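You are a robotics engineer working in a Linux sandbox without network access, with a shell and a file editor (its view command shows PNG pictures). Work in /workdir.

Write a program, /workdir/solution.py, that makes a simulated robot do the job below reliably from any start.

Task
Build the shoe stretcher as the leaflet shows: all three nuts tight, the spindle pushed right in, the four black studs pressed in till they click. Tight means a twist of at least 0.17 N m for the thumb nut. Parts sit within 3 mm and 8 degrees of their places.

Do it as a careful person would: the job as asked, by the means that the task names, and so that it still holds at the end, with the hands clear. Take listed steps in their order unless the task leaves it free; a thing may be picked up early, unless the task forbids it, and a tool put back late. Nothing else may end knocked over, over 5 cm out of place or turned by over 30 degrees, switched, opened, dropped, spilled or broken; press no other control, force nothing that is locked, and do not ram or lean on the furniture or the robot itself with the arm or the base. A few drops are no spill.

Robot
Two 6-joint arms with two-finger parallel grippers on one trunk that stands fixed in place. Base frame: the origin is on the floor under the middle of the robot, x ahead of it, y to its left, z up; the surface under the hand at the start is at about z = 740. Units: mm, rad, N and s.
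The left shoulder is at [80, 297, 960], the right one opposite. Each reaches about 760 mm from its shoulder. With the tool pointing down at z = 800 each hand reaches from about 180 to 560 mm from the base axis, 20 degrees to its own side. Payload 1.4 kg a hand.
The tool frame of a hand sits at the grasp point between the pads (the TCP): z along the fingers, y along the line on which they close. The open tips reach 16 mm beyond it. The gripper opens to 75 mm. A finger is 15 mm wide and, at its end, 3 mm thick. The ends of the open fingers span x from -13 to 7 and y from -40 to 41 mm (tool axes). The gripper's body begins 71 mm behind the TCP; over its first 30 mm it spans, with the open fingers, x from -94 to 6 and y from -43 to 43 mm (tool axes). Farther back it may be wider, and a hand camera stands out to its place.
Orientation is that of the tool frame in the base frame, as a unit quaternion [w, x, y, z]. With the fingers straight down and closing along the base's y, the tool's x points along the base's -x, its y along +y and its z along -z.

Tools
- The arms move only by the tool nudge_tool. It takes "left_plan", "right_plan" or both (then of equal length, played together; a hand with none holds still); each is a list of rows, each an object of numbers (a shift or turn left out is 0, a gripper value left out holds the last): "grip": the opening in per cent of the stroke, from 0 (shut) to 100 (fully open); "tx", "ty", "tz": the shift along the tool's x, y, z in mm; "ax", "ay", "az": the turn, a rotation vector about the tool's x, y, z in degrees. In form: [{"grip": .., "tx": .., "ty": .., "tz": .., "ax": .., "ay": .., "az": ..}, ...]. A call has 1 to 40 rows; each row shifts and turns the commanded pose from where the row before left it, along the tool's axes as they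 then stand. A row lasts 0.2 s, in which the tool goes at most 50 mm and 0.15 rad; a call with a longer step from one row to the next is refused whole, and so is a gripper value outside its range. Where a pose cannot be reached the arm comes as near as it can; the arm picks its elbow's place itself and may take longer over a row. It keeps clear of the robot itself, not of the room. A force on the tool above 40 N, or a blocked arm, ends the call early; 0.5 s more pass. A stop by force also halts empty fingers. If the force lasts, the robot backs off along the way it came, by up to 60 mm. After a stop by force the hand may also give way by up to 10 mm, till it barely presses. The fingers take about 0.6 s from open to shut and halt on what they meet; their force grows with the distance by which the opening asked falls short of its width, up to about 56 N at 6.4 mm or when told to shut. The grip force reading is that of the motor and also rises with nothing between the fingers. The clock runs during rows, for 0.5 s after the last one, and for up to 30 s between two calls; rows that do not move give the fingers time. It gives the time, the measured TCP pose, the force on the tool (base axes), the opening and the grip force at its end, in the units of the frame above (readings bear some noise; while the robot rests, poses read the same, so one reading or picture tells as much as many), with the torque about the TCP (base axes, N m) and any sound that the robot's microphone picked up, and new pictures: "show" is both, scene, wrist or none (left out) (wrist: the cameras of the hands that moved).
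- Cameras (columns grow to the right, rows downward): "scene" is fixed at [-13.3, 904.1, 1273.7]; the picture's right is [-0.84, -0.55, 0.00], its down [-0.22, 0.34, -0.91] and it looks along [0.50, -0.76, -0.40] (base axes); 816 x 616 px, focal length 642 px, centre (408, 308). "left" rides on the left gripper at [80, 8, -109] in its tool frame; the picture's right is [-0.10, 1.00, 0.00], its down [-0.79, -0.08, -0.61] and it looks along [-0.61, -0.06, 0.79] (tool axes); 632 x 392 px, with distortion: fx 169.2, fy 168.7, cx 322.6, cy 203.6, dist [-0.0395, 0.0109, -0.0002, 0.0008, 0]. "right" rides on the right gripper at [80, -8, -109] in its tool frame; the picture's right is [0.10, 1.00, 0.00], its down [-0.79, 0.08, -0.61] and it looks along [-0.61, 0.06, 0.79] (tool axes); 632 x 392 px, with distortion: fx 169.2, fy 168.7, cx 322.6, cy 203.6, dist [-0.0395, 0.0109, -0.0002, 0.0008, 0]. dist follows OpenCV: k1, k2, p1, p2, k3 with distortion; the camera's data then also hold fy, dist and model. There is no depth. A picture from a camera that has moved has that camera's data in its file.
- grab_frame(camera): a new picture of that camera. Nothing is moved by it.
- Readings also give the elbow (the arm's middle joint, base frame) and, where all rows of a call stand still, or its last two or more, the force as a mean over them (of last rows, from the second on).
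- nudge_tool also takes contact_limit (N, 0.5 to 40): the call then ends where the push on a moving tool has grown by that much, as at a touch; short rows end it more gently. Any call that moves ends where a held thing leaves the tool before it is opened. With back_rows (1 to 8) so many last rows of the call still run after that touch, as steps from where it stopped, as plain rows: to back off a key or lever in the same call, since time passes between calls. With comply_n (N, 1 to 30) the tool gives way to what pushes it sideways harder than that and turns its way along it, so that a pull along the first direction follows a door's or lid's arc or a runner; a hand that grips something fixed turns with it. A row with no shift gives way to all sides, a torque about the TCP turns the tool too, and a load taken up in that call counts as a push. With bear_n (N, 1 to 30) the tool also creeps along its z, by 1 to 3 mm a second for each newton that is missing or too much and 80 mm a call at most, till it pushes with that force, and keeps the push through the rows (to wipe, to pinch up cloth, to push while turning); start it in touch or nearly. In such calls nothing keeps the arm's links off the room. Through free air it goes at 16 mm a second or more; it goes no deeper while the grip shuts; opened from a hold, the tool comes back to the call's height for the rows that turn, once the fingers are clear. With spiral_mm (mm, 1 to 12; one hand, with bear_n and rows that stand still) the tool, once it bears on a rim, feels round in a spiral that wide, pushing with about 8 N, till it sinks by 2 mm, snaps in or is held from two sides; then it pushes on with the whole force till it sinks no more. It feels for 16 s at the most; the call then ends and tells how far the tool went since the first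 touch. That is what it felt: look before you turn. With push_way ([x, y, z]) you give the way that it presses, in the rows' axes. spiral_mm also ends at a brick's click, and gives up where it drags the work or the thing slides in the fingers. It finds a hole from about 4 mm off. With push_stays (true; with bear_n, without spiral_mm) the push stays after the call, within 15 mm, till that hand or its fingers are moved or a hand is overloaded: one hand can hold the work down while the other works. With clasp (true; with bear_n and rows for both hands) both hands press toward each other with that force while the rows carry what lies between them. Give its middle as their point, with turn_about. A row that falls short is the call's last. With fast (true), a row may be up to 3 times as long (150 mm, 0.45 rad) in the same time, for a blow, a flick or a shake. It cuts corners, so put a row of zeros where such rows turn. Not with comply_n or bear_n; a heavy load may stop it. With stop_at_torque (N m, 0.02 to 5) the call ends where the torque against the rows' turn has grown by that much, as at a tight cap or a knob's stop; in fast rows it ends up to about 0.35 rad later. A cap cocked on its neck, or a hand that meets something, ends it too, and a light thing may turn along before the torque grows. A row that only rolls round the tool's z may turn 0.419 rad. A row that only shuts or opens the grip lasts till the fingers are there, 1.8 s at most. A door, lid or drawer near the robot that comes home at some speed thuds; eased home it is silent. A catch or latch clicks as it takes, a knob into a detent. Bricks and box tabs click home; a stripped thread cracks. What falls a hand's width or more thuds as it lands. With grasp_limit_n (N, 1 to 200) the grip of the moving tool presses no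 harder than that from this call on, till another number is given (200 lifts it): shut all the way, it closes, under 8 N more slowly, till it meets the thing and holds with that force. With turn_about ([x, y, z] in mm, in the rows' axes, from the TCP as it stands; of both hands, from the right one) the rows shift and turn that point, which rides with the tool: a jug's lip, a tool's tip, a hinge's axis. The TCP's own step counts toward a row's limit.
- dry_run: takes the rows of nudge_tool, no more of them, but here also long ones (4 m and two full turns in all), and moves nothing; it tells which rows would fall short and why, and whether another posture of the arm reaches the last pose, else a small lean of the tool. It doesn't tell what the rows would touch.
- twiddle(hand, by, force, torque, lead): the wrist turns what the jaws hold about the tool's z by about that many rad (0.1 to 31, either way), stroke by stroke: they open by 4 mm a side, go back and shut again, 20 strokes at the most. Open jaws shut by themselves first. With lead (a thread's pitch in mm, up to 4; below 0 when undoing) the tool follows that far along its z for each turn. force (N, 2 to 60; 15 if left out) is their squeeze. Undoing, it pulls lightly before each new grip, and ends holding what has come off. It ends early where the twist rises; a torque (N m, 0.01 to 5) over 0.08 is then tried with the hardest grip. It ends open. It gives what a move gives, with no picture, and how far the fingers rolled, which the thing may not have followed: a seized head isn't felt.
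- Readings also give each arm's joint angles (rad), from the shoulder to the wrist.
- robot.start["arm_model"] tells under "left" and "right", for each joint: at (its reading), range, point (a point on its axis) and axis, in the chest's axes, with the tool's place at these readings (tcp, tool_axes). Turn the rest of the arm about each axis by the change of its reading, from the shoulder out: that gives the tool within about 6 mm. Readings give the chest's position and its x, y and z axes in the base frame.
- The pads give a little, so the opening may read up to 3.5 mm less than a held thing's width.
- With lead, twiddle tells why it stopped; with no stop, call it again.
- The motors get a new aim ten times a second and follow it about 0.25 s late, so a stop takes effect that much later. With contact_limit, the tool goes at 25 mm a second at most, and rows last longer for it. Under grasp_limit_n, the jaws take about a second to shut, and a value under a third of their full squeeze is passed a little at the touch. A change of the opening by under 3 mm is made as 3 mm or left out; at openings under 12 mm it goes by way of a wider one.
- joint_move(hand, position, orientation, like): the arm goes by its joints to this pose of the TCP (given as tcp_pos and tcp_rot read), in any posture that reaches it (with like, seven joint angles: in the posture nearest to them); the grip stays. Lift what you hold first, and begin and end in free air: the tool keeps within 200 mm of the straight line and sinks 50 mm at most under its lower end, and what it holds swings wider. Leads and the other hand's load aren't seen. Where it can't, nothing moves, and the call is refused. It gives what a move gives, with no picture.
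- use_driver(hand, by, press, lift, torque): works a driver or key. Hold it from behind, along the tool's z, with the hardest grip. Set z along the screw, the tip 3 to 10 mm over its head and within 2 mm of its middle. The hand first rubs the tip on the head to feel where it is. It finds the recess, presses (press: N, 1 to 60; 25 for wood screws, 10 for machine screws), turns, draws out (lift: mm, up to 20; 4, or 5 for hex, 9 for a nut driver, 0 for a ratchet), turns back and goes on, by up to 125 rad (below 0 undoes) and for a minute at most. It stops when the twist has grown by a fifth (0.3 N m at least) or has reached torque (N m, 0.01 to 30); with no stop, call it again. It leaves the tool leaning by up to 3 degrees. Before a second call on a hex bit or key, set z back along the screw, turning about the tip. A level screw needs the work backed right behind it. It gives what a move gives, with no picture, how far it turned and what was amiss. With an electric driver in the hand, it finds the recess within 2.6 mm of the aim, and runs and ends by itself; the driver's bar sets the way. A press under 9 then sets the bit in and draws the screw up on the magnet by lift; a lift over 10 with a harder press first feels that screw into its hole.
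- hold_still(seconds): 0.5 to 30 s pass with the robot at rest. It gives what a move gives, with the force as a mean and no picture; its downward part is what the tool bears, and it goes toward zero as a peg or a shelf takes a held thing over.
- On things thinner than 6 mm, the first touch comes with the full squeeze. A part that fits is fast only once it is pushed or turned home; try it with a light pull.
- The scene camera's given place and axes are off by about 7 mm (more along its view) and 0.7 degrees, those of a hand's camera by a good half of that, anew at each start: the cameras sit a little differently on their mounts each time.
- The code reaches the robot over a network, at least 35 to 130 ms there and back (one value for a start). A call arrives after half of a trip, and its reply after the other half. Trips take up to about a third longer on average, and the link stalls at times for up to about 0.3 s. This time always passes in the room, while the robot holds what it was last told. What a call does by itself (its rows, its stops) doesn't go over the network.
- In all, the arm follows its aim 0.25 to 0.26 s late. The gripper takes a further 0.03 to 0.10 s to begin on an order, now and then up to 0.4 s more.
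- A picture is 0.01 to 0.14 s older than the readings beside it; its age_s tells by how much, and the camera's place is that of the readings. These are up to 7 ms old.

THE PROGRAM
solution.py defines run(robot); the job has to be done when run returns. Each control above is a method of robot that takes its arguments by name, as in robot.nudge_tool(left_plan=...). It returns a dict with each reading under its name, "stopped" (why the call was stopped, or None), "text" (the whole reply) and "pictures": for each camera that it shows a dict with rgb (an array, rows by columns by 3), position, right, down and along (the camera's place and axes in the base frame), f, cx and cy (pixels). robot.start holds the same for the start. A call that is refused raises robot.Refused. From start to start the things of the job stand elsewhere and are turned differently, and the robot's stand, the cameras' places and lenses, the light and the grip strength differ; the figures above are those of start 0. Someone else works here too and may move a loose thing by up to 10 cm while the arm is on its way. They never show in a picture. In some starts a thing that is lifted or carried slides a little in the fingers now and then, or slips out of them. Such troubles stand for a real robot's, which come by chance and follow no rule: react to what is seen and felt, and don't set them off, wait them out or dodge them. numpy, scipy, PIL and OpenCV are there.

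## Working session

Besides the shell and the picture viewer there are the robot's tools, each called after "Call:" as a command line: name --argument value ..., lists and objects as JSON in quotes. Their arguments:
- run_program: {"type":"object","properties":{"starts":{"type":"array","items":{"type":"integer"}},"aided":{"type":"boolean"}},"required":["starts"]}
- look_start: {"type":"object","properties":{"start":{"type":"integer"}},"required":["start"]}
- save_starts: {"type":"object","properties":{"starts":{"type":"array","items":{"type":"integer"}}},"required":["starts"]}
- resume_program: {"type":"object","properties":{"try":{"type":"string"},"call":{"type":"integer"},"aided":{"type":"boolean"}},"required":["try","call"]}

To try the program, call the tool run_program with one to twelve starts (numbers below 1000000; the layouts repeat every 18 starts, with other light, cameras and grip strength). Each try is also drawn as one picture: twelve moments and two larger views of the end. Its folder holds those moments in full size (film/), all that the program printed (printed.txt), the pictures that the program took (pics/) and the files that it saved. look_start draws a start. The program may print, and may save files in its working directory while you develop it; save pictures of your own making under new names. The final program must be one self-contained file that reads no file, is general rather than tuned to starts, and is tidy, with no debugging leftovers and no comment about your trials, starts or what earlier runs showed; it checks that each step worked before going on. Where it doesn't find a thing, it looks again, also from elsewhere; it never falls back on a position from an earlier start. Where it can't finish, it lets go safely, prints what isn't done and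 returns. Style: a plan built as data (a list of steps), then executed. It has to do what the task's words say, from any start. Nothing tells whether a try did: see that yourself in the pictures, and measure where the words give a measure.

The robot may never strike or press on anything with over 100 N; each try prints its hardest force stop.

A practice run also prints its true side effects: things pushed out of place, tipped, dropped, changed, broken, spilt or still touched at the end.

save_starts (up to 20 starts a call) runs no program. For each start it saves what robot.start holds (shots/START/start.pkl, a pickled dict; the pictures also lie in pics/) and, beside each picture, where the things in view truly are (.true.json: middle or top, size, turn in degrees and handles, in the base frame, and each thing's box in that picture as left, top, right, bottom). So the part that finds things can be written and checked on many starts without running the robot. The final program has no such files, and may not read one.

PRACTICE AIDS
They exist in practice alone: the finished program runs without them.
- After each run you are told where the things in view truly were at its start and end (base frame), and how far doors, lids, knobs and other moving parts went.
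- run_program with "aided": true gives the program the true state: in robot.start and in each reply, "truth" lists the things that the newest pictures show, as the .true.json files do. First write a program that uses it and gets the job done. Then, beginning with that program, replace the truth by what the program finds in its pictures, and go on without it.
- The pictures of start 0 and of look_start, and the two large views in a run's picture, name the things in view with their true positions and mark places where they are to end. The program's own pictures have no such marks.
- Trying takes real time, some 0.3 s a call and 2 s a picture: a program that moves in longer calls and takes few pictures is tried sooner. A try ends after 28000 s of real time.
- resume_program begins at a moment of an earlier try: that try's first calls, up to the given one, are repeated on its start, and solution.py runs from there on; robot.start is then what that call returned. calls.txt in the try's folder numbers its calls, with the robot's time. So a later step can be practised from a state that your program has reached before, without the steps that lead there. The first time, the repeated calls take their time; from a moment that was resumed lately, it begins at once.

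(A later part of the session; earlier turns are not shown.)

```bash
cd /workdir/src; cat p6_plan.py
```

```text
# ---------------------------------------------------------------- planning

FINGER_PROBES = np.vstack([thin(FINGERS[1].points[FINGERS[1].points[:, 2] > -8], 5), thin(FINGERS[1].points, 16)])
BODY_PROBES = np.vstack([PALM.vertices, CAMERA.vertices, thin(np.vstack([PALM.points, CAMERA.points]), 36)])
PAD_PROBES = np.array([(x, 0, z) for z in range(-12, 16, 3) for x in np.linspace(7, -6.7 - 0.75 * (14.5 - z), 5)])
JOINT_MARGIN = np.array([0.1, 0.1, 0.08, 0.06, 0.06, 0.1])
HOVER, STOP_COST, FAR_COST = 45, 2.0, 8.0


def finger_probes(opening):
    one = FINGER_PROBES + np.asarray(opening)[..., None, None] * Y / 2
    return np.concatenate([one, one * (1, -1, 1)], axis=-2)


def carry_each(poses, points):
    return points @ poses[..., :3, :3].swapaxes(-1, -2) + poses[..., None, :3, 3]


class Terrain:
    """Height maps of the work area: as it is, and widened by a small and a large margin."""

    def __init__(self, bodies):
        chart = relief(bodies)
        self.charts = [chart, widen(chart, 2.5), widen(chart, 10)]

    def depth(self, margin, poses, points):
        """How far the points, carried by each of the poses, reach into the terrain."""
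        points = carry_each(poses, points)
        return (lookup(self.charts[margin], points) - points[..., 2]).max(-1)

    def cost(self, margin, tools, openings):
        """Infinite where the hand would touch something, and small where it would come close."""
        fingers = finger_probes(openings)
        blocked = (self.depth(margin, tools, fingers) > 0) | (self.depth(2, tools, BODY_PROBES) > -3)
        return np.where(blocked, np.inf, 0.4 * (self.depth(margin + 1, tools, fingers) > 0))


def reach_cost(arm, tools):
    """Infinite where the arm cannot take the tool or meets its own camera, and small where a joint is near its limit."""
    q = arm.joints_for(tools)
    slack = np.minimum(q - JOINT_LOW, JOINT_HIGH - q) - JOINT_MARGIN
    camera = carry_each(tools, CAMERA.balls[0][0][None])[..., 0, :] - arm_base(arm.side)
    upper = np.stack([np.cos(q[..., 0]) * np.sin(q[..., 1]), np.sin(q[..., 0]) * np.sin(q[..., 1]), np.cos(q[..., 1])], -1)
    room = norm(camera - upper * np.clip((camera * upper).sum(-1, keepdims=True), -60, UPPER_ARM))
    cost = 0.5 * (np.clip(1 - slack / 0.25, 0, 1) ** 2).sum(-1) + 24 * (1 - q[..., 2]).clip(0) ** 3
    return np.where((slack.min(-1) < 0) | (room < 115), np.inf, cost)


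def platform_gap(tools):
    """How far the body of the hand stays from the robot's own stand."""
    points = carry_each(tools, BODY_PROBES)
    return np.maximum(points[..., 0] - PLATFORM_EDGE, points[..., 2] - PLATFORM_TOP).min(-1)


@dataclass
class Pinch:
    """Where the fingers can close on a part: the point between them, and the direction in which they close."""
    point: tuple
    across: np.ndarray
    width: float
    cost: float = 0.0
    fits: bool = True


def toe_pinches(side):
    return [Pinch((-53, 1.2 * side, 13), Y, 25.4), Pinch((-60, 0.8 * side, 14), Y, 24.6, 0.5),
            Pinch((-9, 4.3 * side, 25), Y, 27.7, 0.8, False), Pinch((22, -0.5 * side, 17), Y, 40.7, 0.4, False),
            Pinch((44, -4 * side, 11), Y, 33.8, 1.5, False), Pinch((-30, -6 * side, 18.3), Z, 36.7, 0.8, False),
            Pinch((14, -8 * side, 16), Z, 32.3, 0.5, False)]


PINCHES = {
    "frame": [Pinch((27, 0, 40), Y, 53.8), Pinch((-3, 0, 3.3), Y, 17.9), Pinch((-50, 0, 3.3), Y, 17.9, 1.0)]
    + [Pinch((27, y, 40), spin(Z, yaw)[:3, 0], 5.8, 1.0) for y in (24, -24) for yaw in range(0, 180, 30)],
    "left toe": toe_pinches(1),
    "right toe": toe_pinches(-1),
    "heel": [Pinch((0, 0, 20), X, 35.2), Pinch((6, 0, 20), Y, 49.2, 0.3)],
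    "wedge": [Pinch((-5, 0, 34.2), Y, 23.6), Pinch((-5, 0, 24), Y, 23.6, 0, False), Pinch((0, 0, 24), X, 26.5, 0.5, False)],
    "bearing": [Pinch((0, 0, 26.6), Y, 19.6), Pinch((0, 0, 26.6), X, 21.6, 0.3),
                Pinch((0, 0, 15), Y, 19.6, 0, False), Pinch((0, 0, 15), X, 21.6, 0, False)]
    + [Pinch((x, 0, 24), Y, 19.6, 1.2, False) for x in (5, -5)] + [Pinch((0, y, 24), X, 21.6, 1.2, False) for y in (4, -4)],
    "link": [Pinch((0, 0, 3), X, 23.6), Pinch((0, 0, 3), Y, 63.8, 0.8)],
    "nut": [Pinch((0, 0, 10.5), Y, 22.6), Pinch((0, 0, 6.5), Y, 22.6, 0.5, False)],
    "stud": [Pinch((0, 0, 15.3), Y, 15.6), Pinch((0, 0, 10), Y, 15.6, 0.5, False)],
    "spindle": [Pinch((-15, 0, -2), Y, 7.7), Pinch((20, 0, -2), Y, 7.7, 0.5, False),
                Pinch((60, 0, -2), Y, 7.7, 1.5, False)],
}
HANDLES = {"spindle": [Pinch((-104, 0, -5), Y, 24.4)], "frame": PINCHES["frame"][1:3] + [Pinch((-30, 0, 3.3), Y, 17.9)]}
GRIP = [("tool", float, (4, 4)), ("square", float, (4, 4)), ("width", float), ("cost", float), ("fits", bool)]
SKEWS = list(itertools.product(range(-45, 46, 15), range(-30, 31, 15)))


def combine(*choices):
    """All products of one pose from each list of (pose, cost) choices, with the sums of their costs."""
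    poses, costs = np.eye(4)[None], np.zeros(1)
    for options in choices:
        poses = (poses[:, None] @ np.array([T for T, _ in options])).reshape(-1, 4, 4)
        costs = np.add.outer(costs, [cost for _, cost in options]).ravel()
    return poses, costs


def grips_on(kind, pinches, yaw=0, lean=0):
    """Tool poses in a part's axes. A skewed grip is turned and leant off the square one that it closes to."""
    shape, grips = SHAPES[kind], []
    twins = shape.twins()[:12] if shape.axis is Z else shape.twins() if shape.axis is X else [np.eye(4)]
    rest = ([(spin(Z, 0), 0), (spin(Z, 180), 0)], [(shift(z=-10), 0), (shift(z=-13.5), 0.6)])
    tilts = [(spin(Y, tilt), 0) for tilt in range(-180, 180, 10)]
    for pinch in pinches:
        at = [(twin @ pose(pinch.point), pinch.cost) for twin in twins]
        facing = [(pose(turn=Rotation.align_vectors([pinch.across], [Y])[0].as_matrix()) @ DOWN, 0)]
        square, _ = combine(at, facing, tilts, *rest)
        pads = carry_each(square, np.vstack([PAD_PROBES + s * (pinch.width / 2 + 1.5) * Y for s in (1, -1)]))
        free = ~np.any([(pads @ planes[:, :3].T + planes[:, 3]).max(-1).min(-1) < 0 for planes in shape.planes], axis=0)
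        tools, costs = combine(at, [(spin(Z, yaw), (yaw / 25) ** 2)], facing, tilts, [(spin(X, lean), (lean / 15) ** 2)], *rest)
        grips += [(tools[k], square[k], pinch.width, costs[k], pinch.fits) for k in np.flatnonzero(free)]
    return np.rec.array(grips, dtype=GRIP)


class Routes:
    """The ways to bring a thing to a goal, at once or by way of stops on the table.

    A goal is a list of poses that the thing passes in one grip; without goals, any stop will do that leaves it upright.
    A thing that is to be slid is taken by its handle and goes to its goal at once.
    """

    def __init__(self, job, thing, goals, slid=False):
        self.job, self.thing, self.goals, self.slid = job, thing, goals, slid
        self.terrain = job.terrain(but=thing)
        self.grips = grips_on(thing.kind, (HANDLES if slid else PINCHES)[thing.kind])

    def costs(self, T, grips, terrain, margin, spare, strict=30):
        """For each hand and each grip, the cost of holding the thing at a pose."""
        tools = T @ grips.tool
        slant = np.arccos(np.clip(-tools[:, 2, 2], -1, 1)) / DEG
        costs = np.full((2, len(tools)), np.inf)
        use = np.flatnonzero(slant < 66)
        for k, hand in enumerate(self.job.hands):
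            costs[k, use] = np.maximum(reach_cost(hand, tools[use]), reach_cost(hand, shift(z=30) @ tools[use]))
        use = np.flatnonzero(np.isfinite(costs).any(0))
        costs[:, use] += terrain.cost(margin, tools[use], np.minimum(grips.width[use] + spare, 75))
        return costs + 0.5 * (slant / strict) ** 2

    def to_goals(self, grips):
        """For each goal, hand and grip, the cost of finishing there."""
        if not self.goals:
            return np.full((1, 2, len(grips)), np.inf)
        strict = 30 if self.thing.kind == "frame" else 15
        costs = [np.max([self.costs(T, grips, self.terrain, 0, 7, strict) for T in goal], axis=0) for goal in self.goals]
        return np.where(grips.fits, costs, np.inf)

    def to_stops(self, grips):
        return np.array([self.costs(T, grips, self.terrain, 1, 14) for T in self.stops]) + self.stop_costs[:, None, None]

    @cached_property
    def free_places(self):
        shape, ups, as_is = self.thing.shape, LOOKS[self.thing.kind].rests, self.thing.pose()[2, :3]
        ups = ups[:1] if as_is @ ups[0] > 0.8 else ups + (as_is,) * int(np.max(np.array(ups) @ as_is) < 0.98)
        room = np.minimum(room_in((self.terrain.charts[0] <= TABLE) & ~self.job.reserved), self.job.table - 15)
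        spots, places = np.mgrid[260:540:10, -330:331:10].reshape(2, -1).T, []
        for (k, up), yaw in itertools.product(enumerate(ups), range(0, 360, 30)):
            rest = spin(Z, yaw) @ shape.lying(up)
            clear = lookup(room, spots[:, None] + thin(carry(rest, shape.probes)[:, :2], 8)).min(1)
            for anchor in ((420, 220), (420, -220), (340, 0)):
                best = np.argmax(np.minimum(clear, 40) - 0.15 * norm(spots - anchor) - 99 * (clear < 10))
                cost = max(0, 1 - clear[best] / 35) + (up is as_is) * (20 if self.thing.kind == "stud" else 3)
                if clear[best] >= 10:
                    places.append((shift(*spots[best], TABLE) @ rest, cost, k == 0))
        if not places:
            raise Trouble(f"there is no free place for the {self.thing.kind}")
        return [np.array(column) for column in zip(*places)]

    stops = property(lambda self: self.free_places[0])
    stop_costs = property(lambda self: self.free_places[1])

    @cached_property
    def onward(self):
        """For each stop, the cost from there on; for each hand and grip, the same while it holds the thing."""
        at_stops, holding = self.to_stops(self.grips), self.to_goals(self.grips).min(0)
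        for _ in range(3):
            from_stop = (at_stops + holding + self.grips.cost).min((1, 2)) + STOP_COST
            from_stop[self.free_places[2] & (not self.goals)] = 0
            holding = np.minimum(holding, (at_stops + from_stop[:, None, None]).min(0))
        return from_stop, holding

    def first(self):
        """The hand, the grip and the opening with which to begin."""
        T, terrain = self.thing.pose(), self.job.terrain()

        def best(grips, spares, later):
            costs = np.array([self.costs(T, grips, terrain, 1, spare) + 0.25 * k for k, spare in enumerate(spares)])
            costs += later + grips.cost
            for spare in range(6, max(spares), 10):
                costs[np.array(spares) > spare] += np.where(np.isinf(self.costs(T, grips, self.terrain, 0, spare)), np.inf, 0)
            k, side, index = np.unravel_index(np.argmin(costs + self.job.whim(costs.shape[1:])), costs.shape)
            return costs[k, side, index], self.job.hands[side], grips[index], min(grips.width[index] + spares[k], 75)

        options = [best(self.grips, (24, 16, 10), self.to_goals(self.grips).min(0))]
        if options[0][0] > STOP_COST and not self.slid:
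            options = [best(self.grips, (24, 16, 10), self.onward[1])]
            if options[0][0] > FAR_COST and not self.job.on_frame(self.thing):
                options += [best(grips_on(self.thing.kind, PINCHES[self.thing.kind], *skew), (50, 30), self.onward[1])
                            for skew in SKEWS]
        cost, *choice = min(options, key=lambda option: option[0])
        if np.isinf(cost):
            raise Trouble(f"there is no way to bring the {self.thing.kind}")
        return choice

    def next(self, hand):
        """Where to take the thing, as it now lies in the hand: a goal, or a stop with None for the goal."""
        held = np.rec.array([(inverse(self.thing.local),) * 2 + (hand.opening + 1, 0, hand.fits)], dtype=GRIP)
        side = self.job.hands.index(hand)
        direct = self.to_goals(held)[:, side, 0]
        if direct.min() > STOP_COST:
            by_stop = self.to_stops(held)[:, side, 0] + np.minimum(self.onward[0], 50)
            if by_stop.min() < direct.min():
                return None, self.stops[by_stop.argmin()]
        if np.isinf(direct.min()):
            raise Trouble(f"there is nowhere to take the {self.thing.kind}")
        return self.goals[direct.argmin()], None
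```

```bash
cd /workdir/src; cat p7_hand.py p8_job.py
```

```text
# ---------------------------------------------------------------- moving

ELBOW = 3


class Hand(Arm):
    """Moves one arm. Goals are true poses; the aim is the commanded pose, in the arm's own reckoning."""

    def __init__(self, world, name, robot):
        super().__init__(world, name)
        self.robot, self.load, self.fits, self.parked, self.creep, self.steady = robot, None, False, False, 0, True
        self.take_in(robot.start)
        self.read(robot.start)
        self.aim = self.reading
        self.find_mount(robot.start["pictures"][name])

    def take_in(self, reply):
        self.text, self.stopped = reply.get("text") or "", reply.get("stopped")
        self.joints = reply[f"{self.name}_joint angles"]

    def call(self, control, aim, **options):
        """Uses a control of the robot to get to an aim. False if the move was stopped or fell short."""
        try:
            reply = getattr(self.robot, control)(**options)
        except self.robot.Refused as refusal:
            raise Trouble(f"the robot refused a move: {refusal}") from None
        elbow = self.joints[ELBOW]
        self.take_in(reply)
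        for arm in self.world.arms:
            arm.read(reply)
        self.steady = self.joints[ELBOW] > 0.9 or abs(self.joints[ELBOW] - elbow) < 0.1
        for sound in re.findall(r"\b(snap|click|pop)", "".join(re.findall("heard.*", self.text))):
            self.world.clicked = sound != "pop"
        done = not self.stopped and "out of reach" not in self.text
        self.aim, self.creep = (aim, self.creep + 1) if done else (self.reading, np.inf)
        if self.load and ("left the tool" in self.text or self.opening < 1.5):
            raise Trouble(f"the {self.drop().kind} slipped out")
        if not done and control == "nudge_tool" and not self.stopped:
            self.reset_aim()
        return done

    def drop(self):
        """Notes that the hand no longer has its load."""
        thing, self.load = self.load, None
        self.world.lose(thing)
        return thing

    def reset_aim(self):
        """The command creeps from call to call and is only roughly known after a stop; a joint move sets it anew."""
        if self.creep > 4:
            with contextlib.suppress(Trouble):
                self.call("joint_move", self.aim, hand=self.name, position=self.aim[:3, 3].tolist(), like=list(self.joints),
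                          orientation=np.roll(Rotation.from_matrix(self.aim[:3, :3]).as_quat(), 1).tolist())
                self.creep = 0

    def rows(self, aims, pace, degrees_a_row):
        """Rows that lead through the aims, each with the aim at which it ends. A stretched arm is moved slowly."""
        here = self.aim
        for aim in aims:
            mm, degrees = gap_between(here, aim)
            qa, qb = (arm_joints(self.side, T, 0.2) for T in (here, aim))
            swing = max(np.abs(qb - qa)[:3].max() / (0.02 + pace / 350),
                        abs(np.log((qb[2] - STRAIGHT_ELBOW) / (qa[2] - STRAIGHT_ELBOW))) / 0.13)
            count, start = max(1, int(np.ceil(max(mm / pace, degrees / degrees_a_row, swing) - 1e-6))), here
            for k in range(1, count + 1):
                there = blend(start, aim, k / count)
                move = move_of(inverse(here) @ there) / np.repeat([DEG, 1], 3)
                yield dict(zip(("ax", "ay", "az", "tx", "ty", "tz"), move.round(4).tolist())), there
                here = there

    def drive(self, aims, pace, opening=None, **options):
        """Goes through aims at so many mm a row. False if it was stopped on the way."""
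        steps = list(self.rows(aims, pace, 24 if options.get("fast") else min(8.4, pace / 2)))
        if opening is not None:
            steps[0][0]["grip"] = float(np.clip(opening / 0.75, 0, 100))
        for first in range(0, len(steps), 40):
            part = steps[first:first + 40]
            if not self.call("nudge_tool", part[-1][1], **{f"{self.name}_plan": [row for row, _ in part]}, **options):
                return False
        return True

    def go(self, goals, pace, opening=None, force=(0, 0, 0), **options):
        return self.drive([self.reading_for(T, force) for T in goals], pace, opening, **options)

    def ease(self, goal, pace):
        """Goes on down to a goal, allowing for how far the tool now trails its command sideways."""
        lag = np.clip(self.aim[:3, 3] - self.reading[:3, 3], -2, 2) * (0.8, 0.8, 0)
        return self.drive([shift(*lag) @ self.reading_for(goal)], pace)

    def rise(self, mm, pace=14):
        self.drive([shift(z=mm) @ self.aim], pace)

    def grip(self, opening, **options):
        self.drive([self.aim], 1, opening, **options)

    def sweep(self, A, B):
        """Poses from A to B along which the joints turn evenly and the height changes evenly."""
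        qa, qb = arm_joints(self.side, A), arm_joints(self.side, B)
        count = int(max(np.abs(qb - qa).max() / 0.068, gap_between(A, B)[0] / 18)) + 1
        path = np.array([arm_chain(self.side, q)[6] for q in np.linspace(qa, qb, count + 1)])
        path[:, 2, 3] = np.linspace(A[2, 3], B[2, 3], count + 1)
        path[0], path[-1] = A, B
        return path

    def drawn_in(self, T):
        """The tool upright and near the shoulder, on the same bearing and with the same roll."""
        q = arm_joints(self.side, T)
        place = arm_base(self.side) + (360 * np.cos(q[0]), 360 * np.sin(q[0]), -110)
        return tool_pose(place, (q[0] + np.clip(q[5], -1.6, 1.6)) / DEG)

    def path_to(self, goal, terrain, opening, roundabout):
        """A path that keeps the hand and its load above the terrain, and above low things that it does not show."""
        here, paths = self.pose(), []
        margin, floor = (13, 32) if self.load else (24, 48)
        points = [finger_probes(opening), finger_probes(self.opening), BODY_PROBES]
        points += [carry(self.load.local, self.load.shape.laden(self.load.load()).probes)] if self.load else []
        points = np.vstack(points)
        for stations in ([here, self.drawn_in(here), self.drawn_in(goal), goal], [here, goal])[:2 - roundabout]:
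            path = np.vstack([self.sweep(A, B) for A, B in zip(stations, stations[1:])])
            needed = np.maximum(terrain.depth(2, path, points) + margin + 30 * bool(self.world.lost), 0)
            apart = np.abs(np.arange(len(path))[:, None] - np.arange(len(path)))
            low = TABLE + floor - carry_each(path, points)[..., 2].min(1)
            needed = np.maximum(needed, low * (np.minimum(apart[0], apart[-1]) > 2))
            lifts = (needed - 8 * np.maximum(apart - 2, 0)).max(1).clip(0)
            path[:, 2, 3] += lifts
            q = arm_joints(self.side, path)
            beyond = np.maximum(JOINT_LOW - q, q - JOINT_HIGH).clip(0).max()
            path = [path[0]] * (1 + (lifts[0] > 8)) + [*path[2:-1:2]] + [path[-1]] * (1 + (lifts[-1] > 8)) + [goal]
            paths.append((len(path) + lifts.max() / 5 + 500 * beyond, path))
        return min(paths, key=lambda entry: entry[0])[1]

    def travel(self, goal, terrain, opening=None):
        self.parked = False
        for attempt in range(3):
            self.reset_aim()
            path = self.path_to(goal, terrain, self.opening if opening is None else opening, attempt > 0)
            if self.go(path, 45, opening) or gap_between(self.pose(), goal)[0] < 12:
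                return
        raise Trouble(f"the {self.name} hand did not get to its goal")

    def snapshot(self):
        """A picture from the hand's camera. A stretched arm is first given time to come to rest."""
        if not self.steady:
            self.call("hold_still", self.aim, seconds=float(np.clip(5 * (1 - self.joints[ELBOW]), 0.5, 2.5)))
        return self.world.view(self, self.robot.grab_frame(camera=self.name)["pictures"][self.name])

    def look(self, *wanted):
        """Updates the things near the camera; tells for each wanted one whether it is about where it should be."""
        world, view = self.world, self.snapshot()
        near = [(norm(t.middle() - view.pose[:3, 3]), t) for t in world.things
                if t.kind in LOOKS and not t.holder and t not in wanted and view.inside(view.project(t.middle()))]
        for distance, thing in sorted(near, key=lambda entry: entry[0] / np.sqrt(entry[1].shape.radius))[:4]:
            if distance < 400:
                world.track(self, view, thing, ())
        for thing in wanted:
            thing.unsettle(thing.play(0.3, 0.5))
        self.view = view
        return [world.track(self, view, thing) for thing in wanted]


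# ---------------------------------------------------------------- the bench

SURVEY = (((400, 120, 920), -15, 20), ((450, 380, 920), 10, 28), ((330, 300, 900), 0, 8))
FIXTURES, PARTS = ("leaflet", "board", "rack"), [kind for kind in LOOKS if kind not in ("board", "rack")]
GENTLE_GRIP, FULL_GRIP = 25, 200
WORK_ZONE, SPINDLE_LANE = np.array([(-118, -50), (152, 50)]), np.array([(-372, -24), (-110, 24)])


def outside(box_corners, points):
    """How far points lie outside a rectangle."""
    return np.maximum(box_corners[0] - points[..., :2], points[..., :2] - box_corners[1]).max(-1)


class Bench:
    """Finds the things on the table, takes them and puts them down."""

    def __init__(self, robot):
        self.world = World()
        self.hands = self.world.arms = [Hand(self.world, name, robot) for name in SIDES]
        self.table, self.site, self.seat, self.reserved = None, None, None, np.zeros(MAP_SIZE, bool)
        self.setbacks, self.dice = 0, np.random.default_rng(0)

    def whim(self, size):
        """After a setback, a random addition to the costs makes the next attempt a different one."""
        return self.dice.random(size) * 0.6 * self.setbacks

    def terrain(self, but=None):
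        return Terrain(self.world.bodies(but))

    def park(self, hand):
        if not hand.parked:
            hand.travel(tool_pose((230, 500 * hand.side, 950), 40 * hand.side), self.terrain(hand.load))
            hand.parked = True

    def move(self, hand, goal, opening=None):
        for other in self.hands:
            if other is not hand:
                self.park(other)
        hand.travel(goal, self.terrain(hand.load), opening)

    def survey_poses(self):
        return [(hand, tool_pose((x, y * hand.side, z), yaw * hand.side, tilt))
                for hand in self.hands for (x, y, z), yaw, tilt in SURVEY]

    def survey(self):
        """Looks over the table from both sides, and charts its edges and the leaflet."""
        shots = []
        for hand, T in self.survey_poses():
            self.move(hand, T, 75)
            shots.append((hand, hand.reading, hand.snapshot()))
            self.world.observe(hand, shots[-1][2], [kind for kind in LOOKS if kind not in ("link", "spindle", "stud")])
            shots[-1][2].blurred.clear()
        for hand, reading, view in shots:
            view.pose = hand.pose_for(reading) @ hand.mount
        bare, white = (chart_colour([view for _, _, view in shots], colour) for colour in (BARE, WHITE))
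        self.table, leaflet = table_room(bare), leaflet_pose(bare, white)
        if leaflet is not None and not self.world.named("leaflet"):
            Thing(self.world, "leaflet", leaflet @ shift(y=-8), scatter(0, 0))
        self.complete()

    def viewpoints(self, spot, count):
        """Hands and tool poses from which a spot is seen well, from different sides."""
        terrain, options, chosen = self.terrain(), [], []
        for hand, turn, tilt, far in itertools.product(self.hands, range(-90, 91, 30), (0, 15, 30, 45), (115, 170)):
            bearing = np.arctan2(*(spot - arm_base(hand.side))[1::-1]) / DEG
            T = tool_pose((*spot[:2], TABLE + 15), bearing + turn, tilt) @ shift(-30, 0, -far)
            if terrain.depth(2, T, np.vstack([finger_probes(75), BODY_PROBES])) < -20 and not hand.load:
                options.append((reach_cost(hand, T) + abs(turn) / 90 + abs(tilt - 15) / 40 + far / 200, hand, T))
        for cost, hand, T in sorted(options, key=lambda option: option[0]):
            if np.isfinite(cost) and len(chosen) < count and all(gap_between(T, S)[1] > 50 for _, S in chosen):
                chosen.append((hand, T))
        return chosen

    def missing(self):
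        """The kinds to look for: parts that are unaccounted for, or what they lie on."""
        world = self.world
        holders = [kind for kind in HOLDERS if not world.named(kind) and (world.loads[kind] or kind == "frame")]
        riding = [kind for holder in holders for kind, _ in world.loads[holder]]
        return holders + [kind for kind in PARTS[1:] if len(world.named(kind)) + riding.count(kind) < COUNTS[kind]]

    def lookouts(self):
        """Where to look from: around the places where things were lost, then all over the table."""
        for spot in self.world.lost:
            yield from ((*viewpoint, (spot, 220)) for viewpoint in self.viewpoints(spot, 3))
        for x, y in ((380, 0), (380, -260), (380, 260), (620, -250), (620, 0), (620, 250), (620, 470), (240, 130),
                     (240, -130), (350, 470), (400, -470)):
            yield from ((*viewpoint, None) for viewpoint in self.viewpoints(np.array([x, y, TABLE]), 1))
        yield from ((hand, T, None) for hand, T in self.survey_poses() if not hand.load)

    def homes(self):
        """The places made for parts, each as the kind, the holder and the poses that the part may have there."""
        for holder in self.world.things:
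            for kind, place in HOLDERS.get(holder.kind, ()):
                yield kind, holder, [holder.pose() @ place]

    def search_homes(self, hand, view):
        for kind, holder, poses in list(self.homes()):
            taken = any(t.kind == kind and norm(t.pose()[:3, 3] - poses[0][:3, 3]) < 10 for t in holder.riders())
            if kind in self.missing() and not taken and norm(poses[0][:3, 3] - view.pose[:3, 3]) < 330:
                thing = Thing(self.world, kind, poses[0], scatter(1, 1), holder)
                if not self.world.choose(hand, view, thing, poses, scatter(3, 1.5), World.FIND):
                    self.world.forget(thing)

    def search_from(self, hand, T, area):
        """Looks for what is missing: standing on the table, in a place made for it, or fallen."""
        self.move(hand, T, 75)
        world, view = self.world, hand.snapshot()
        world.observe(hand, view, self.look_alikes(*self.missing()), area=area)
        if world.lost:
            self.search_homes(hand, view)
        if world.lost and self.missing():
            known = list(world.things)
            world.observe(hand, view, self.missing(), True, area)
            for thing in [t for t in world.things if t not in known and not t.holder and t.nearest > 260]:
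                for hand, T in self.viewpoints(thing.middle(), 1):
                    self.move(hand, T, 75)
                    world.observe(hand, hand.snapshot(), [thing.kind], True, (thing.middle(), 60))
                if thing in world.things and thing.nearest > 260:
                    world.forget(thing)

    def complete(self):
        """Looks around until every part is accounted for."""
        lookouts = self.lookouts()
        while self.missing():
            hand, T, area = next(lookouts, (None, None, None))
            if not hand:
                raise Trouble(f"not found: {', '.join(self.missing())}")
            with contextlib.suppress(Trouble):
                self.search_from(hand, T, area)
        self.world.lost.clear()

    def look_alikes(self, *kinds):
        """These kinds, and the loose parts that may have been taken for them."""
        colours = {LOOKS[kind].colour for kind in kinds}
        return sorted({*kinds, *(t.kind for t in self.world.things
                                 if t.kind in PARTS and not t.holder and LOOKS[t.kind].colour in colours)})

    def confirm(self, hand, thing):
        """Looks at a thing that is about to be taken; True if it is what and where it was thought to be."""
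        world, before = self.world, thing.pose()
        seen = hand.look(*filter(None, [thing.holder]), thing)
        seen[-1] = seen[-1] or (thing.score > 0.35 and self.world.named("frame") and self.on_frame(thing))
        if thing.holder and seen[0] is False and not seen[-1]:
            world.lose(thing.holder)
        elif not thing.holder and thing.kind != "frame" and (not seen[-1] or thing.nearest > 240):
            world.observe(hand, hand.view, self.look_alikes(thing.kind), before[2, 2] < 0.9, (thing.middle(), 140))
        if thing in world.things and not seen[-1]:
            world.lose(thing)
        return thing in world.things and np.all(np.array(gap_between(before, thing.pose())) < (14, 8))

    def grasp(self, hand, thing, grip):
        """From above the grip, goes down and closes."""
        hand.go([shift(z=9) @ thing.pose() @ grip.tool], 14)
        before, gone = thing.middle(), hand.look(thing) == [False] and thing.score < 0.3
        if gone:
            self.world.lose(thing)
        if gone or norm(thing.middle() - before) > 6:
            raise Trouble(f"the {thing.kind} has been moved")
        tool = thing.pose() @ grip.tool
        hand.ease(shift(z=-1.5) @ tool, 4)
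        if hand.pose()[2, 3] > tool[2, 3] + 4:
            raise Trouble(f"the fingers did not get down beside the {thing.kind}")
        skewed = not np.allclose(grip.tool, grip.square)
        hand.grip(0, **{"grasp_limit_n": GENTLE_GRIP} if skewed else {})
        if not -4 - 12 * skewed < hand.opening + 1 - grip.width < 4 + 16 * skewed or hand.opening < 3:
            raise Trouble(f"the fingers did not close properly on the {thing.kind}")
        thing.place(thing.pose(), scatter(2, 1.5), hand)
        hand.load, hand.fits = thing, grip.fits

    def lift(self, hand, grip):
        """Lifts what was grasped and sees how it lies in the fingers, which square and centre it between them."""
        thing, square = hand.load, inverse(grip.square)
        if thing.kind == "bearing" and (hand.opening > 20.4) != (grip.width > 20.4):
            square, thing.local = square @ spin(Z, 90), thing.local @ spin(Z, 90)
        hand.rise(22, 8)
        if np.allclose(grip.tool, grip.square):
            local = nudge(move_of(thing.local @ inverse(square)) * (0, 1, 0, 1, 0, 1)) @ square
            lever = twist_map(inverse(local))
            thing.place(hand.pose() @ local, lever @ scatter((1.5, 0.7, 2), 0.7) @ lever.T, hand)
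            hand.look(thing)
        else:
            hand.look()
            poses = [blend(hand.pose() @ square, thing.pose(), share) for share in (0, 0.3, 0.6, 1)]
            if not self.world.choose(hand, hand.view, thing, poses, scatter(3, 2)):
                self.world.track(hand, hand.view, thing, (10, 20))

    def take(self, find, goals):
        """Picks up the thing that find names, in a grip that leads on to one of the goals. Gives the hand."""
        for _ in range(5):
            self.complete()
            thing = find()
            hand, grip, opening = Routes(self, thing, goals()).first()
            self.move(hand, self.above(hand, thing.pose() @ grip.tool), opening)
            if self.confirm(hand, thing) and np.isfinite(reach_cost(hand, thing.pose() @ grip.tool)):
                self.grasp(hand, thing, grip)
                self.lift(hand, grip)
                return hand
        raise Trouble("a part was not where it had been seen")

    def seize(self, thing, goal):
        """Takes hold of a thing that is to be slid to a goal. Gives the hand."""
        hand, grip, opening = Routes(self, thing, [[thing.pose(), goal]], slid=True).first()
        self.move(hand, self.above(hand, thing.pose() @ grip.tool), opening)
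        hand.look(*filter(None, [thing.holder]), thing)
        self.grasp(hand, thing, grip)
        return hand

    @staticmethod
    def above(hand, tool):
        """The pose from which to look at a grip."""
        return shift(z=HOVER if np.isfinite(reach_cost(hand, shift(z=HOVER) @ tool)) else 30) @ tool

    def bring(self, find, goals):
        """Takes a thing, by way of stops if need be, until a hand holds it so that it can go to one of the goals."""
        for _ in range(7):
            hand = next((hand for hand in self.hands if hand.load), None) or self.take(find, goals)
            goal, stop = Routes(self, hand.load, goals()).next(hand)
            if goal:
                return hand, goal
            self.set_down(hand, stop)
            if not goals():
                return None, None
        raise Trouble("a part could not be brought round")

    def put_away(self):
        """Sets down whatever is held."""
        if any(hand.load for hand in self.hands):
            self.bring(None, list)

    def set_down(self, hand, T):
        thing = hand.load
        self.move(hand, shift(z=15) @ T @ inverse(thing.local))
        hand.look(thing)
        hand.go([shift(z=-3.5) @ T @ inverse(thing.local)], 4)
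        T = shift(*(thing.middle() - carry(T, thing.shape.middle))[:2]) @ T
        self.let_go(hand, 14)
        thing.place(T, on_table(T, 2, 1.5) + scatter(3, 0.3) * (T[2, 2] < 0.99))
        if hand.look(thing) == [False]:
            self.world.lose(thing)

    def let_go(self, hand, spare):
        """Opens the fingers by so much and rises clear; the load stays where it is."""
        thing, hand.load = hand.load, None
        if thing:
            thing.place(thing.pose(), scatter(1, 1))
        hand.grip(hand.opening + spare, grasp_limit_n=FULL_GRIP)
        hand.rise(max(mm for mm in (20, 35, 50) if mm == 20 or np.isfinite(reach_cost(hand, shift(z=mm) @ hand.pose()))))

    def recover(self):
        """After a setback, raises the hands. After every second one, a load is set down to be taken afresh."""
        for hand in self.hands:
            if hand.load:
                hand.rise(35, 5)
            elif not hand.parked:
                self.let_go(hand, 12)
        if self.setbacks % 2 == 0 and not any(hand.load and hand.load.kind == "stud" for hand in self.hands):
            self.put_away()

    def withdraw(self):
        """Lets go of everything and takes the hands clear."""
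        for action in (self.recover, self.put_away, *(lambda hand=hand: self.park(hand) for hand in self.hands)):
            try:
                action()
            except Trouble as trouble:
                print(f"While withdrawing: {trouble}.")

    def choose_site(self):
        """Where the frame is to lie: in easy reach, with a free lane for the spindle and few parts in the way."""
        frame = self.world.named("frame")[0]
        sites = np.array([frame.pose()] + [flat(x, y, yaw) for x in range(280, 461, 10) for y in range(-130, 131, 10)
                                           for yaw in range(-122, -57, 8)])
        yaws = np.arctan2(sites[:, 1, 0], sites[:, 0, 0]) / DEG
        cost = (norm(sites[:, :2, 3] - (350, 0)) / 90) ** 2 + ((yaws + 90) / 30) ** 2 + self.whim(len(sites))
        cost[0] -= 1.5
        spots = carry_each(sites, np.array([(-90, 13, 0), (27, 24, 0), (27, -24, 0), (112, 16, 0), (112, -16, 0),
                                            (-260, 0, 0), (-150, 0, 0)]))
        reach = np.array([norm((spots - arm_base(side))[..., :2]) for side in SIDES.values()])
        cost += 0.1 * np.maximum(reach - 465, 240 - reach).min(0).clip(0).sum(1) + 0.1 * (285 - spots[..., 0].min(1)).clip(0)
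        corners = carry_each(sites, np.array(box(*WORK_ZONE.T.ravel(), 0, 0)))
        cost += 0.3 * (25 - lookup(self.table, corners).min(1)).clip(0)
        back, gaps = np.linalg.inv(sites), {}
        for thing in self.world.things:
            if thing is not frame and not thing.holder:
                points = carry(thing.pose(), thing.shape.laden(thing.load()).probes)
                points = carry_each(back, thin(points[points[:, 2] < TABLE + 60] * (1, 1, 0), 8))
                gap = gaps[thing] = outside(WORK_ZONE, points).min(1)
                if thing.kind in FIXTURES:
                    gap = np.minimum(gap, outside(SPINDLE_LANE, points).min(1))
                    cost += 0.03 * (35 - gap).clip(0) + 2 * (8 - gap).clip(0)
                else:
                    cost += np.where(gap < 14, 2.5, 0.04 * (40 - gap).clip(0))
        return sites[cost.argmin()]

    def lay_frame(self):
        """Clears a site and lays the frame there."""
        self.put_away()
        self.complete()
        site = self.site = self.choose_site()
        self.reserved = outside(WORK_ZONE, carry(inverse(site), np.dstack([MAP_POINTS, np.zeros(MAP_SIZE)]))) < 10

        def in_the_way():
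            return next((t for t in self.world.things if t.kind in PARTS[1:] and not t.holder and outside(
                WORK_ZONE, carry(inverse(site) @ t.pose(), t.shape.probes)).min() < 12), None)

        while in_the_way():
            thing = in_the_way()
            self.bring(lambda: self.nearest(thing.kind, thing.middle()), list)
        if not self.at_site((8, 6)):
            reserved, self.reserved = self.reserved, np.zeros(MAP_SIZE, bool)
            hand, _ = self.bring(self.frame, lambda: [[site]])
            self.set_down(hand, site)
            self.reserved = reserved
            self.complete()
        if not self.at_site():
            raise Trouble("the frame is not at its site")

    def straighten(self, leeway=(25, 15)):
        """Slides the frame, with what it carries, back to its site if it has got too far from it."""
        if self.at_site(leeway):
            return
        self.put_away()
        frame = self.frame()
        hand = self.seize(frame, self.site)
        held, hand.load = frame.local, None
        frame.place(frame.pose(), on_table(frame.pose(), 3, 3))
        hand.go([shift(z=1) @ self.site @ inverse(held)], 6)
        T = hand.pose() @ held
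        frame.place(flat(*T[:2, 3], yaw_of(T)), on_table(self.site, 3, 3))
        self.let_go(hand, 14)
        if hand.look(frame) == [False]:
            self.world.lose(frame)
            raise Trouble("the frame did not slide along with the hand")

    def at_site(self, leeway=(25, 15)):
        return np.all(np.array(gap_between(self.frame().pose(), self.site)) <= leeway)

    def frame(self):
        return self.world.named("frame")[0]

    def on_frame(self, thing):
        return thing.kind != "frame" and outside(WORK_ZONE, carry(inverse(self.frame().pose()), thing.middle())) < -15

    def nearest(self, kind, spot):
        """Of the parts of a kind that are not yet built in, the nearest to a spot."""
        loose = [t for t in self.world.named(kind) if t.holder not in self.world.named("frame")]
        return min(loose, key=lambda t: norm(t.middle() - spot))
```

```bash
cd /workdir/src; cat p9_build.py
```

```text
# ---------------------------------------------------------------- building

@dataclass
class Seat:
    """A part's place in the frame's axes, and heights above it: where the part first meets the work, where the
    fingers let go, and where it then rests. The seat moves with the toe blocks named as its guides. A pocket has
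    a corner, given as a direction, into which the part is slid. A part that is hidden in its seat is tapped down;
    one that clicks is pressed until it does."""
    kind: str
    place: np.ndarray
    entry: float
    release: float = 0.0
    rest: float = 0.0
    pivot: tuple = (0, 0, 0)
    guides: tuple = ()
    corner: tuple = None
    tapped: bool = False
    clicks: bool = False
    way_out: tuple = (0, 0, 1)


TOE_PLACES = {"left toe": shift(80, 22, 4), "right toe": shift(80, -22, 4)}
PECKS = [(r * np.cos(2.4 * k), r * np.sin(2.4 * k), 0.8 * r * np.sin(1.7 * k)) for k in range(25) for r in [0.35 * k ** 0.5]]
BORE_PECKS = (0, 0, 2.5, -2.5, 5, -5, 1.2, -1.2)
PRESSES = [(0, 0, -newtons) for newtons in (19, 25, 30)]
RUBS = [(x, y, -4) for x, y in ((2.5, 0), (-2.5, 0), (0, 2.5), (0, -2.5), (0, 0))]
FINGERTIP, NUT_GRIP, NUT_OPENING, NUT_PRESS = 16, 20.5, 32, -16 * Z
TIGHT, SLIPPING = 0.31, 0.23


class Builder(Bench):
    """The operations that put the stretcher together."""

    def spot(self, seat):
        frame, place = self.frame(), seat.place.copy()
        guided = [t.local @ inverse(TOE_PLACES[t.kind]) @ place for t in frame.riders() if t.kind in seat.guides]
        place[:2, 3] = np.mean(guided or [place], axis=0)[:2, 3]
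        return frame.pose() @ place

    def offset(self, thing, seat):
        """How far a thing's pivot is from where it is to end, in the frame's axes."""
        return carry(inverse(self.spot(seat)), carry(thing.pose(), seat.pivot)) - seat.pivot

    def homes(self):
        yield from super().homes()
        if self.seat and self.world.named("frame"):
            seat = self.seat
            heights = np.arange(seat.rest, seat.entry + 2, max(3, seat.entry / 18))
            yield seat.kind, self.frame(), [self.spot(seat) @ shift(*np.multiply(seat.way_out, h)) for h in heights]

    def occupant(self, seat):
        self.seat = seat
        self.complete()
        return next((t for t in self.frame().riders() if t.kind == seat.kind and norm(self.offset(t, seat)[1:2]) < 5
                     and (t.kind == "spindle" or norm(self.offset(t, seat)[:2]) < 5)), None)

    def sight(self, hand, *things):
        """Sees how the frame and the hand's load now lie."""
        frame = self.frame()
        seen = hand.look(frame, *filter(None, [*things, hand.load]))
        if seen[0] is False and frame.score < 0.35:
            self.world.lose(frame)
            raise Trouble("the frame has been moved")

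    def bring_to(self, seat, stations):
        """Gives the hand that holds a part for this seat, and the turn of the part that it is to keep."""
        twins = SHAPES[seat.kind].twins()
        hand, goal = self.bring(lambda: self.nearest(seat.kind, self.spot(seat)[:3, 3]),
                                lambda: [[self.spot(seat) @ T @ twin for T in stations] for twin in twins])
        return hand, min(twins, key=lambda twin: gap_between(self.spot(seat) @ twin, goal[0])[1])

    def press(self, hand, seat, tool, forces):
        """Pushes at a tool pose with these forces, given in the frame's axes, or until a click; then eases off
        without pulling. Gives how far above the pose the tool has got."""
        for force in forces:
            hand.go([tool], 5, force=self.spot(seat)[:3, :3] @ force)
            if seat.clicks and self.world.clicked:
                break
        height = hand.pose()[2, 3] - tool[2, 3]
        hand.go([shift(z=min(height, 0)) @ tool], 10, force=-2 * Z)
        return height

    def insert(self, seat):
        """Lowers a part onto its seat. Where it lands on a rim, it is raised and tried again."""
        hand, twin = self.bring_to(seat, [shift(z=seat.release), shift(z=seat.entry)])
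        thing, drift, height = hand.load, np.zeros(3), seat.entry
        lowest = seat.release - (1 if seat.release > seat.rest else 5)

        def tool(height, aside=shift()):
            return self.spot(seat) @ shift(*height * Z - drift) @ aside @ twin @ inverse(thing.local)

        def go(pace, *tools, force=(0, 0, 0)):
            if not hand.go(tools, pace, force=self.spot(seat)[:3, :3] @ force):
                raise Trouble(f"the hand cannot follow with the {seat.kind}")
            return self.offset(thing, seat)

        def look():
            self.frame().unsettle(self.frame().play(1, 1.5))
            self.sight(hand)
            return self.offset(thing, seat)[2]

        self.move(hand, tool(height + 16))
        self.sight(hand)
        go(4, tool(height + 6))
        self.sight(hand)
        drift += 0.75 * (self.offset(thing, seat) - (height + 6) * Z)
        for attempt, (x, y, yaw) in enumerate(PECKS):
            aim, aside = height - 7, shift(x, y) @ spin(Z, yaw, seat.pivot)
            if attempt % 6 == 5:
                go(5, tool(height + 8))
                hand.reset_aim()
                self.sight(hand)
            if seat.corner and height > seat.entry - 3:
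                way = unit(seat.corner) * (1, (-1) ** attempt, 1)
                lean, square = spin(np.cross(Z, way), 7), spin(Z, yaw)
                back = shift(*-4.5 * way) @ lean @ square
                go(4, tool(height + 8), tool(height + 6, back), tool(height - 3, back))
                go(3, tool(height - 2, lean @ square), tool(height - 4, square), force=2.2 * way - Z)
                go(4, tool(aim))
                height = look()
            else:
                *landed, height = go(5, *[tool(height + 8), tool(height + 5, aside)][:2 * attempt], tool(aim, aside))
                drift[:2] += 0.3 * (np.array(landed) - (x, y)) * (height > aim + 4.5)
            if seat.clicks:
                if height < seat.entry - 1.8:
                    self.press(hand, seat, tool(1, aside), PRESSES[:2])
                    if self.world.clicked or (look() < 2.5 and norm(self.offset(thing, seat)[:2]) < 2):
                        return hand, twin
                height = seat.entry
                continue
            while height < max(aim + 4.5, seat.release + 2.5) and aim > lowest:
                aim = max(min(height - 16, aim - 4), lowest)
                height = go(5, tool(aim))[2]
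            if height < seat.release + 2.5:
                return hand, twin
        raise Trouble(f"the {seat.kind} did not go in")

    def leave(self, hand, seat, twin):
        """Lets go of a part in its seat; True if it is seen to be right down."""
        thing, frame = hand.load, self.frame()
        self.let_go(hand, 8)
        thing.place(self.spot(seat) @ shift(z=seat.rest) @ twin, scatter(0.7, 0.7), frame)
        frame.unsettle(frame.play(1, 1))
        if seat.tapped:
            return seat.clicks and self.world.clicked
        self.sight(hand)
        poses = [self.spot(seat) @ shift(z=height) @ twin for height in np.arange(seat.rest, seat.entry + 2, 3)]
        if not self.world.choose(hand, hand.view, thing, poses, scatter(1, 0.6)):
            self.world.lose(thing)
            raise Trouble(f"the {seat.kind} is not on its seat")
        return self.offset(thing, seat)[2] < seat.rest + 2

    def tap(self, seat):
        """Presses on a part in its seat with the closed fingertips; True if it is then right down."""
        thing = self.occupant(seat)
        top, terrain = thing.shape.vertices[:, 2].max() + FINGERTIP, self.terrain(thing)

        def tool(yaw, height):
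            return tool_pose(carry(self.spot(seat), Z * (top + height)), yaw)

        def cost(hand, yaw):
            reach = reach_cost(hand, np.array([tool(yaw, -15), tool(yaw, 30)])).max()
            turn = gap_between(hand.pose(), tool(yaw, 0))[1] / 90
            return reach + turn + min(terrain.cost(0, tool(yaw, 1), 0), 5) + hand.parked + self.whim(1)[0]

        hand, yaw = min(itertools.product(self.hands, range(0, 360, 15)), key=lambda option: cost(*option))
        self.move(hand, tool(yaw, self.offset(thing, seat)[2] + 14), 0)
        self.sight(hand)
        hand.ease(tool(yaw, seat.rest - 9), 4)
        height = carry(inverse(self.spot(seat)), hand.pose()[:3, 3])[2] - top
        if height > -5.5:
            height += self.press(hand, seat, tool(yaw, height), PRESSES if seat.clicks else RUBS)
        hand.go([tool(yaw, height + 3), tool(yaw, height + 30)], 10)
        self.frame().unsettle(self.frame().play(1, 2))
        if height < -5.5:
            self.world.lose(thing)
            raise Trouble(f"the {seat.kind} is not on its seat")
        down = height < seat.rest + 2.3
        thing.local = shift(z=(not down) * (height - self.offset(thing, seat)[2])) @ thing.local
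        return self.world.clicked if seat.clicks else down

    def fit(self, seat):
        """Puts a part on its seat. One that is there but cannot be pressed down is taken off and put on anew."""
        self.world.clicked &= self.setbacks > 0
        thing = self.occupant(seat)
        if not self.frame().riders() and not self.at_site():
            self.lay_frame()
        elif not self.setbacks % 2 and not seat.clicks:
            self.straighten()
        if thing and (seat.clicks and self.world.clicked or self.tap(seat)):
            return
        if thing:
            thing.place(thing.pose(), scatter(1, 1))
        hand, twin = self.insert(seat)
        if not self.leave(hand, seat, twin) and not self.tap(seat):
            raise Trouble(f"the {seat.kind} did not go right down")

    def stroke_for(self, seat):
        """The hand that can turn a nut farthest at one go, and the tool's yaws along that stroke."""
        centre, options = carry(self.spot(seat), Z * NUT_GRIP), []
        for hand, span in itertools.product(self.hands, (200, 160, 120, 80)):
            bearing = np.arctan2(*(centre - arm_base(hand.side))[1::-1]) / DEG
            for middle in (0, 60, -60):
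                yaws = bearing + middle + np.linspace(span / 2, -span / 2, span // 20 + 1)
                cost = reach_cost(hand, np.array([tool_pose(centre + Z * z, yaw) for yaw in yaws for z in (-15, 30)]))
                gap = platform_gap(np.array([hand.reading_for(tool_pose(centre, yaw), NUT_PRESS) for yaw in yaws])).min()
                cost = cost.mean() - span / 40 + 0.5 * hand.parked + max(15 - gap, 0) / 4 + 2 * self.whim(1)[0]
                options.append((cost, len(options), hand, yaws))
        cost, _, hand, yaws = min(options)
        if np.isinf(cost):
            raise Trouble("a nut is out of reach")
        return hand, yaws

    def tighten(self, seat):
        """Spins a nut down stroke by stroke, and tightens it while pressing the frame onto the table."""
        self.fit(seat)
        nut, (hand, yaws) = self.occupant(seat), self.stroke_for(seat)

        def tool(yaw, lower=0.0):
            return tool_pose(carry(self.spot(seat), Z * (height + NUT_GRIP - lower)), yaw)

        height = self.offset(nut, seat)[2]
        self.move(hand, tool(yaws[0], -25), NUT_OPENING)
        for _ in range(round(7 * 360 / np.ptp(yaws))):
            hand.reset_aim()
            self.frame().unsettle(self.frame().play(1.5, 1.5))
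            nut.unsettle(scatter(0.1, (0.1, 0.1, 0.3)))
            self.sight(hand, nut)
            height = max(self.offset(nut, seat)[2], 0)
            hand.go([tool(yaws[0])], 6)
            free_strokes = int((height - 0.7) * 360 / np.ptp(yaws))
            for _ in range(np.clip(free_strokes, 1, 4)):
                if free_strokes > 0:
                    hand.drive([hand.aim] + [hand.reading_for(tool(yaw, 1.5)) for yaw in yaws[1:]], 60, 0, fast=True)
                elif self.bear_and_turn(hand, tool, yaws):
                    return self.let_go(hand, 10)
                if abs(hand.opening + 1 - PINCHES["nut"][0].width) > 4:
                    raise Trouble("the fingers are not round the nut")
                sunk = min(np.ptp(yaws) / 360, height)
                nut.local, height = shift(z=-sunk) @ nut.local, height - sunk
                hand.drive([hand.aim] + [hand.reading_for(tool(yaw, -1)) for yaw in yaws[-2::-1]], 60, NUT_OPENING, fast=True)
        raise Trouble("a nut did not get tight")

    @staticmethod
    def bear_and_turn(hand, tool, yaws):
        """One stroke under pressure, in small steps once it meets resistance; True if the nut is tight."""
        def turn(pace, *yaws, **options):
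            if not hand.go([tool(yaw, 1) for yaw in yaws], pace, force=NUT_PRESS, **options) and not hand.stopped:
                raise Trouble("the hand cannot follow the nut round")

        hand.drive([hand.aim, hand.reading_for(tool(yaws[0], 1), NUT_PRESS)], 8, 0)
        turn(30, *yaws[1:], stop_at_torque=0.1)
        yaw, twists = (yaw_of(hand.pose() @ DOWN) - yaws.mean() + 180) % 360 - 180 + yaws.mean(), [0, 0, hand.torque[2]]
        if yaw > yaws[-1] + 5:
            turn(8, yaw)
        while not (tight := twists[-1] >= TIGHT or min(twists[-3:]) >= SLIPPING) and yaw > yaws[-1] + 5:
            yaw = max(yaw - (16 if twists[-1] < 0.12 else 8), yaws[-1])
            turn(20, yaw)
            twists.append(hand.torque[2])
        hand.drive([hand.reading_for(tool(yaw + 2.5, 1), NUT_PRESS), hand.reading_for(tool(yaw + 2.5))], 8)
        return tight

    def watcher(self, hand):
        """Takes the free hand to where it sees the frame's toe end, and gives it."""
        for other, T in self.viewpoints(carry(self.frame().pose(), (150, 0, 0)), 1):
            other.travel(T, self.terrain(), 75)
            return other
        return hand

    def watch(self, watcher):
        """Follows the frame, which the work may have pushed about."""
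        frame = self.frame()
        frame.unsettle(frame.play(1, 4))
        if watcher.look(frame) == [False]:
            self.world.track(watcher, watcher.view, frame, (20, 40))

    def feed(self, hand, watcher, seat, twin, depths):
        """Pushes the spindle along its bore to these distances from home. Where it catches and pushes the frame
        away, its tip is swept up and down a little aside. True if it got to all of them."""
        spindle, side = hand.load, 0

        def push(*stations):
            hand.go([self.spot(seat) @ shift(depth, side, up) @ twin @ inverse(spindle.local) for depth, up in stations], 8)
            self.watch(watcher)
            return self.offset(spindle, seat)[0]

        for depth in depths:
            for attempt, side in enumerate(np.add(side, BORE_PECKS)):
                sweep = [(depth - 20, 0), (depth - 5, -2), (depth - 4, 7), (depth - 2, -7), (depth - 1, 4)]
                if push(*sweep * (attempt > 0), (depth, 0)) > depth - 6.5:
                    break
            else:
                push((depth - 25, 0))
                return False
        return True

    def push_spindle(self, seat):
        """Feeds the spindle through the heel by its rod, then pushes it home by its handle."""
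        if not self.occupant(seat):
            if not self.setbacks % 2:
                self.straighten((20, 7))
            hand, twin = self.bring_to(seat, [shift(-195), shift(-88)])
            spindle = hand.load
            self.move(hand, self.spot(seat) @ shift(-195, 0, 20) @ twin @ inverse(spindle.local))
            watcher = self.watcher(hand)
            self.watch(watcher)
            hand.go([self.spot(seat) @ shift(-195, 0, up) @ twin @ inverse(spindle.local) for up in (12, 0)], 5)
            self.sight(hand)
            if not self.feed(hand, watcher, seat, twin, (-171, -88)) and self.offset(spindle, seat)[0] < -175:
                raise Trouble("the spindle did not go into the heel block")
            self.let_go(hand, 20)
            spindle.place(spindle.pose(), scatter(1, 1), self.frame())
        spindle = self.occupant(seat)
        spindle.local = spindle.shape.alike(spindle.local, np.eye(4))
        hand = self.seize(spindle, self.spot(seat))
        hand.look(self.frame(), spindle)
        watcher = self.watcher(hand)
        self.watch(watcher)
        if self.feed(hand, watcher, seat, np.eye(4), [depth for depth in (-45, -3) if depth > self.offset(spindle, seat)[0]]):
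            hand.drive([shift(*self.spot(seat)[:3, 0] * 12) @ hand.aim], 3)
        self.let_go(hand, 14)
        spindle.place(self.spot(seat) @ shift(min(self.offset(spindle, seat)[0], 0)), scatter(0.5, (2, 0.5, 0.5)), self.frame())
        self.frame().unsettle(self.frame().play(2, 5))
        self.sight(hand, spindle)
        if self.offset(spindle, seat)[0] < -2:
            raise Trouble("the spindle is not right in")


# ---------------------------------------------------------------- the plan

def toe_seat(kind, side):
    return Seat(kind, TOE_PLACES[kind], 47, pivot=(TOE_HOLE[0], side * TOE_HOLE[1], 0))


def nut_seat(x, y, z):
    return Seat("nut", shift(x, y, z), 12, 6, 6)


def stud_seat(toe, side, x, y, z):
    return Seat("stud", TOE_PLACES[toe] @ shift(x, side * y, z - 6), 6, 1.5, guides=(toe,), tapped=True, clicks=True)


TOES = {"right toe": -1, "left toe": 1}
PLAN = [
    ("look over the table", Builder.survey),
    ("lay the frame", Builder.lay_frame),
    *((f"fit the {toe} block", Builder.fit, toe_seat(toe, side)) for toe, side in TOES.items()),
    ("fit the wedge", Builder.fit, Seat("wedge", shift(71, 0, 4), 36, 10, guides=tuple(TOES), corner=(-1, 1, 0), tapped=True)),
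    ("fit the bearing", Builder.fit, Seat("bearing", shift(27.3, 0, 4), 31, 13, guides=tuple(TOES), corner=(1, 2, 0), tapped=True)),
    ("fit the heel block", Builder.fit, Seat("heel", shift(-92.1, 0, 4), 46, pivot=(2.1, 13.5, 0))),
    ("fit the link plate", Builder.fit, Seat("link", shift(27, 0, 35), 16, 10, tapped=True)),
    ("tighten the right nut", Builder.tighten, nut_seat(27, -24, 39)),
    ("tighten the left nut", Builder.tighten, nut_seat(27, 24, 39)),
    ("tighten the heel nut", Builder.tighten, nut_seat(-90, 13.5, 38)),
    ("push the spindle in", Builder.push_spindle, Seat("spindle", shift(-48, 0, 18.3), 170, way_out=(-1, 0, 0))),
    *((f"press the {row} stud into the {toe} block", Builder.fit, stud_seat(toe, side, *socket))
      for row, socket in zip(("rear", "front"), TOE_SOCKETS) for toe, side in TOES.items()),
]
ATTEMPTS = 8


def carry_out(builder, name, operation, *details):
    """Does one step, beginning it again after each setback. True when it is done."""
    for builder.setbacks in range(ATTEMPTS):
        try:
            if builder.setbacks:
                builder.recover()
            operation(builder, *details)
            print(f"Done: {name}.")
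            return True
        except (Trouble, ArithmeticError, LookupError, ValueError) as trouble:
            print(f"Setback ({name}): {trouble}.")
    return False


def run(robot):
    builder = Builder(robot)
    for number, step in enumerate(PLAN):
        if not carry_out(builder, *step):
            print("Not done:", "; ".join(name for name, *_ in PLAN[number:]))
            break
    builder.withdraw()
```

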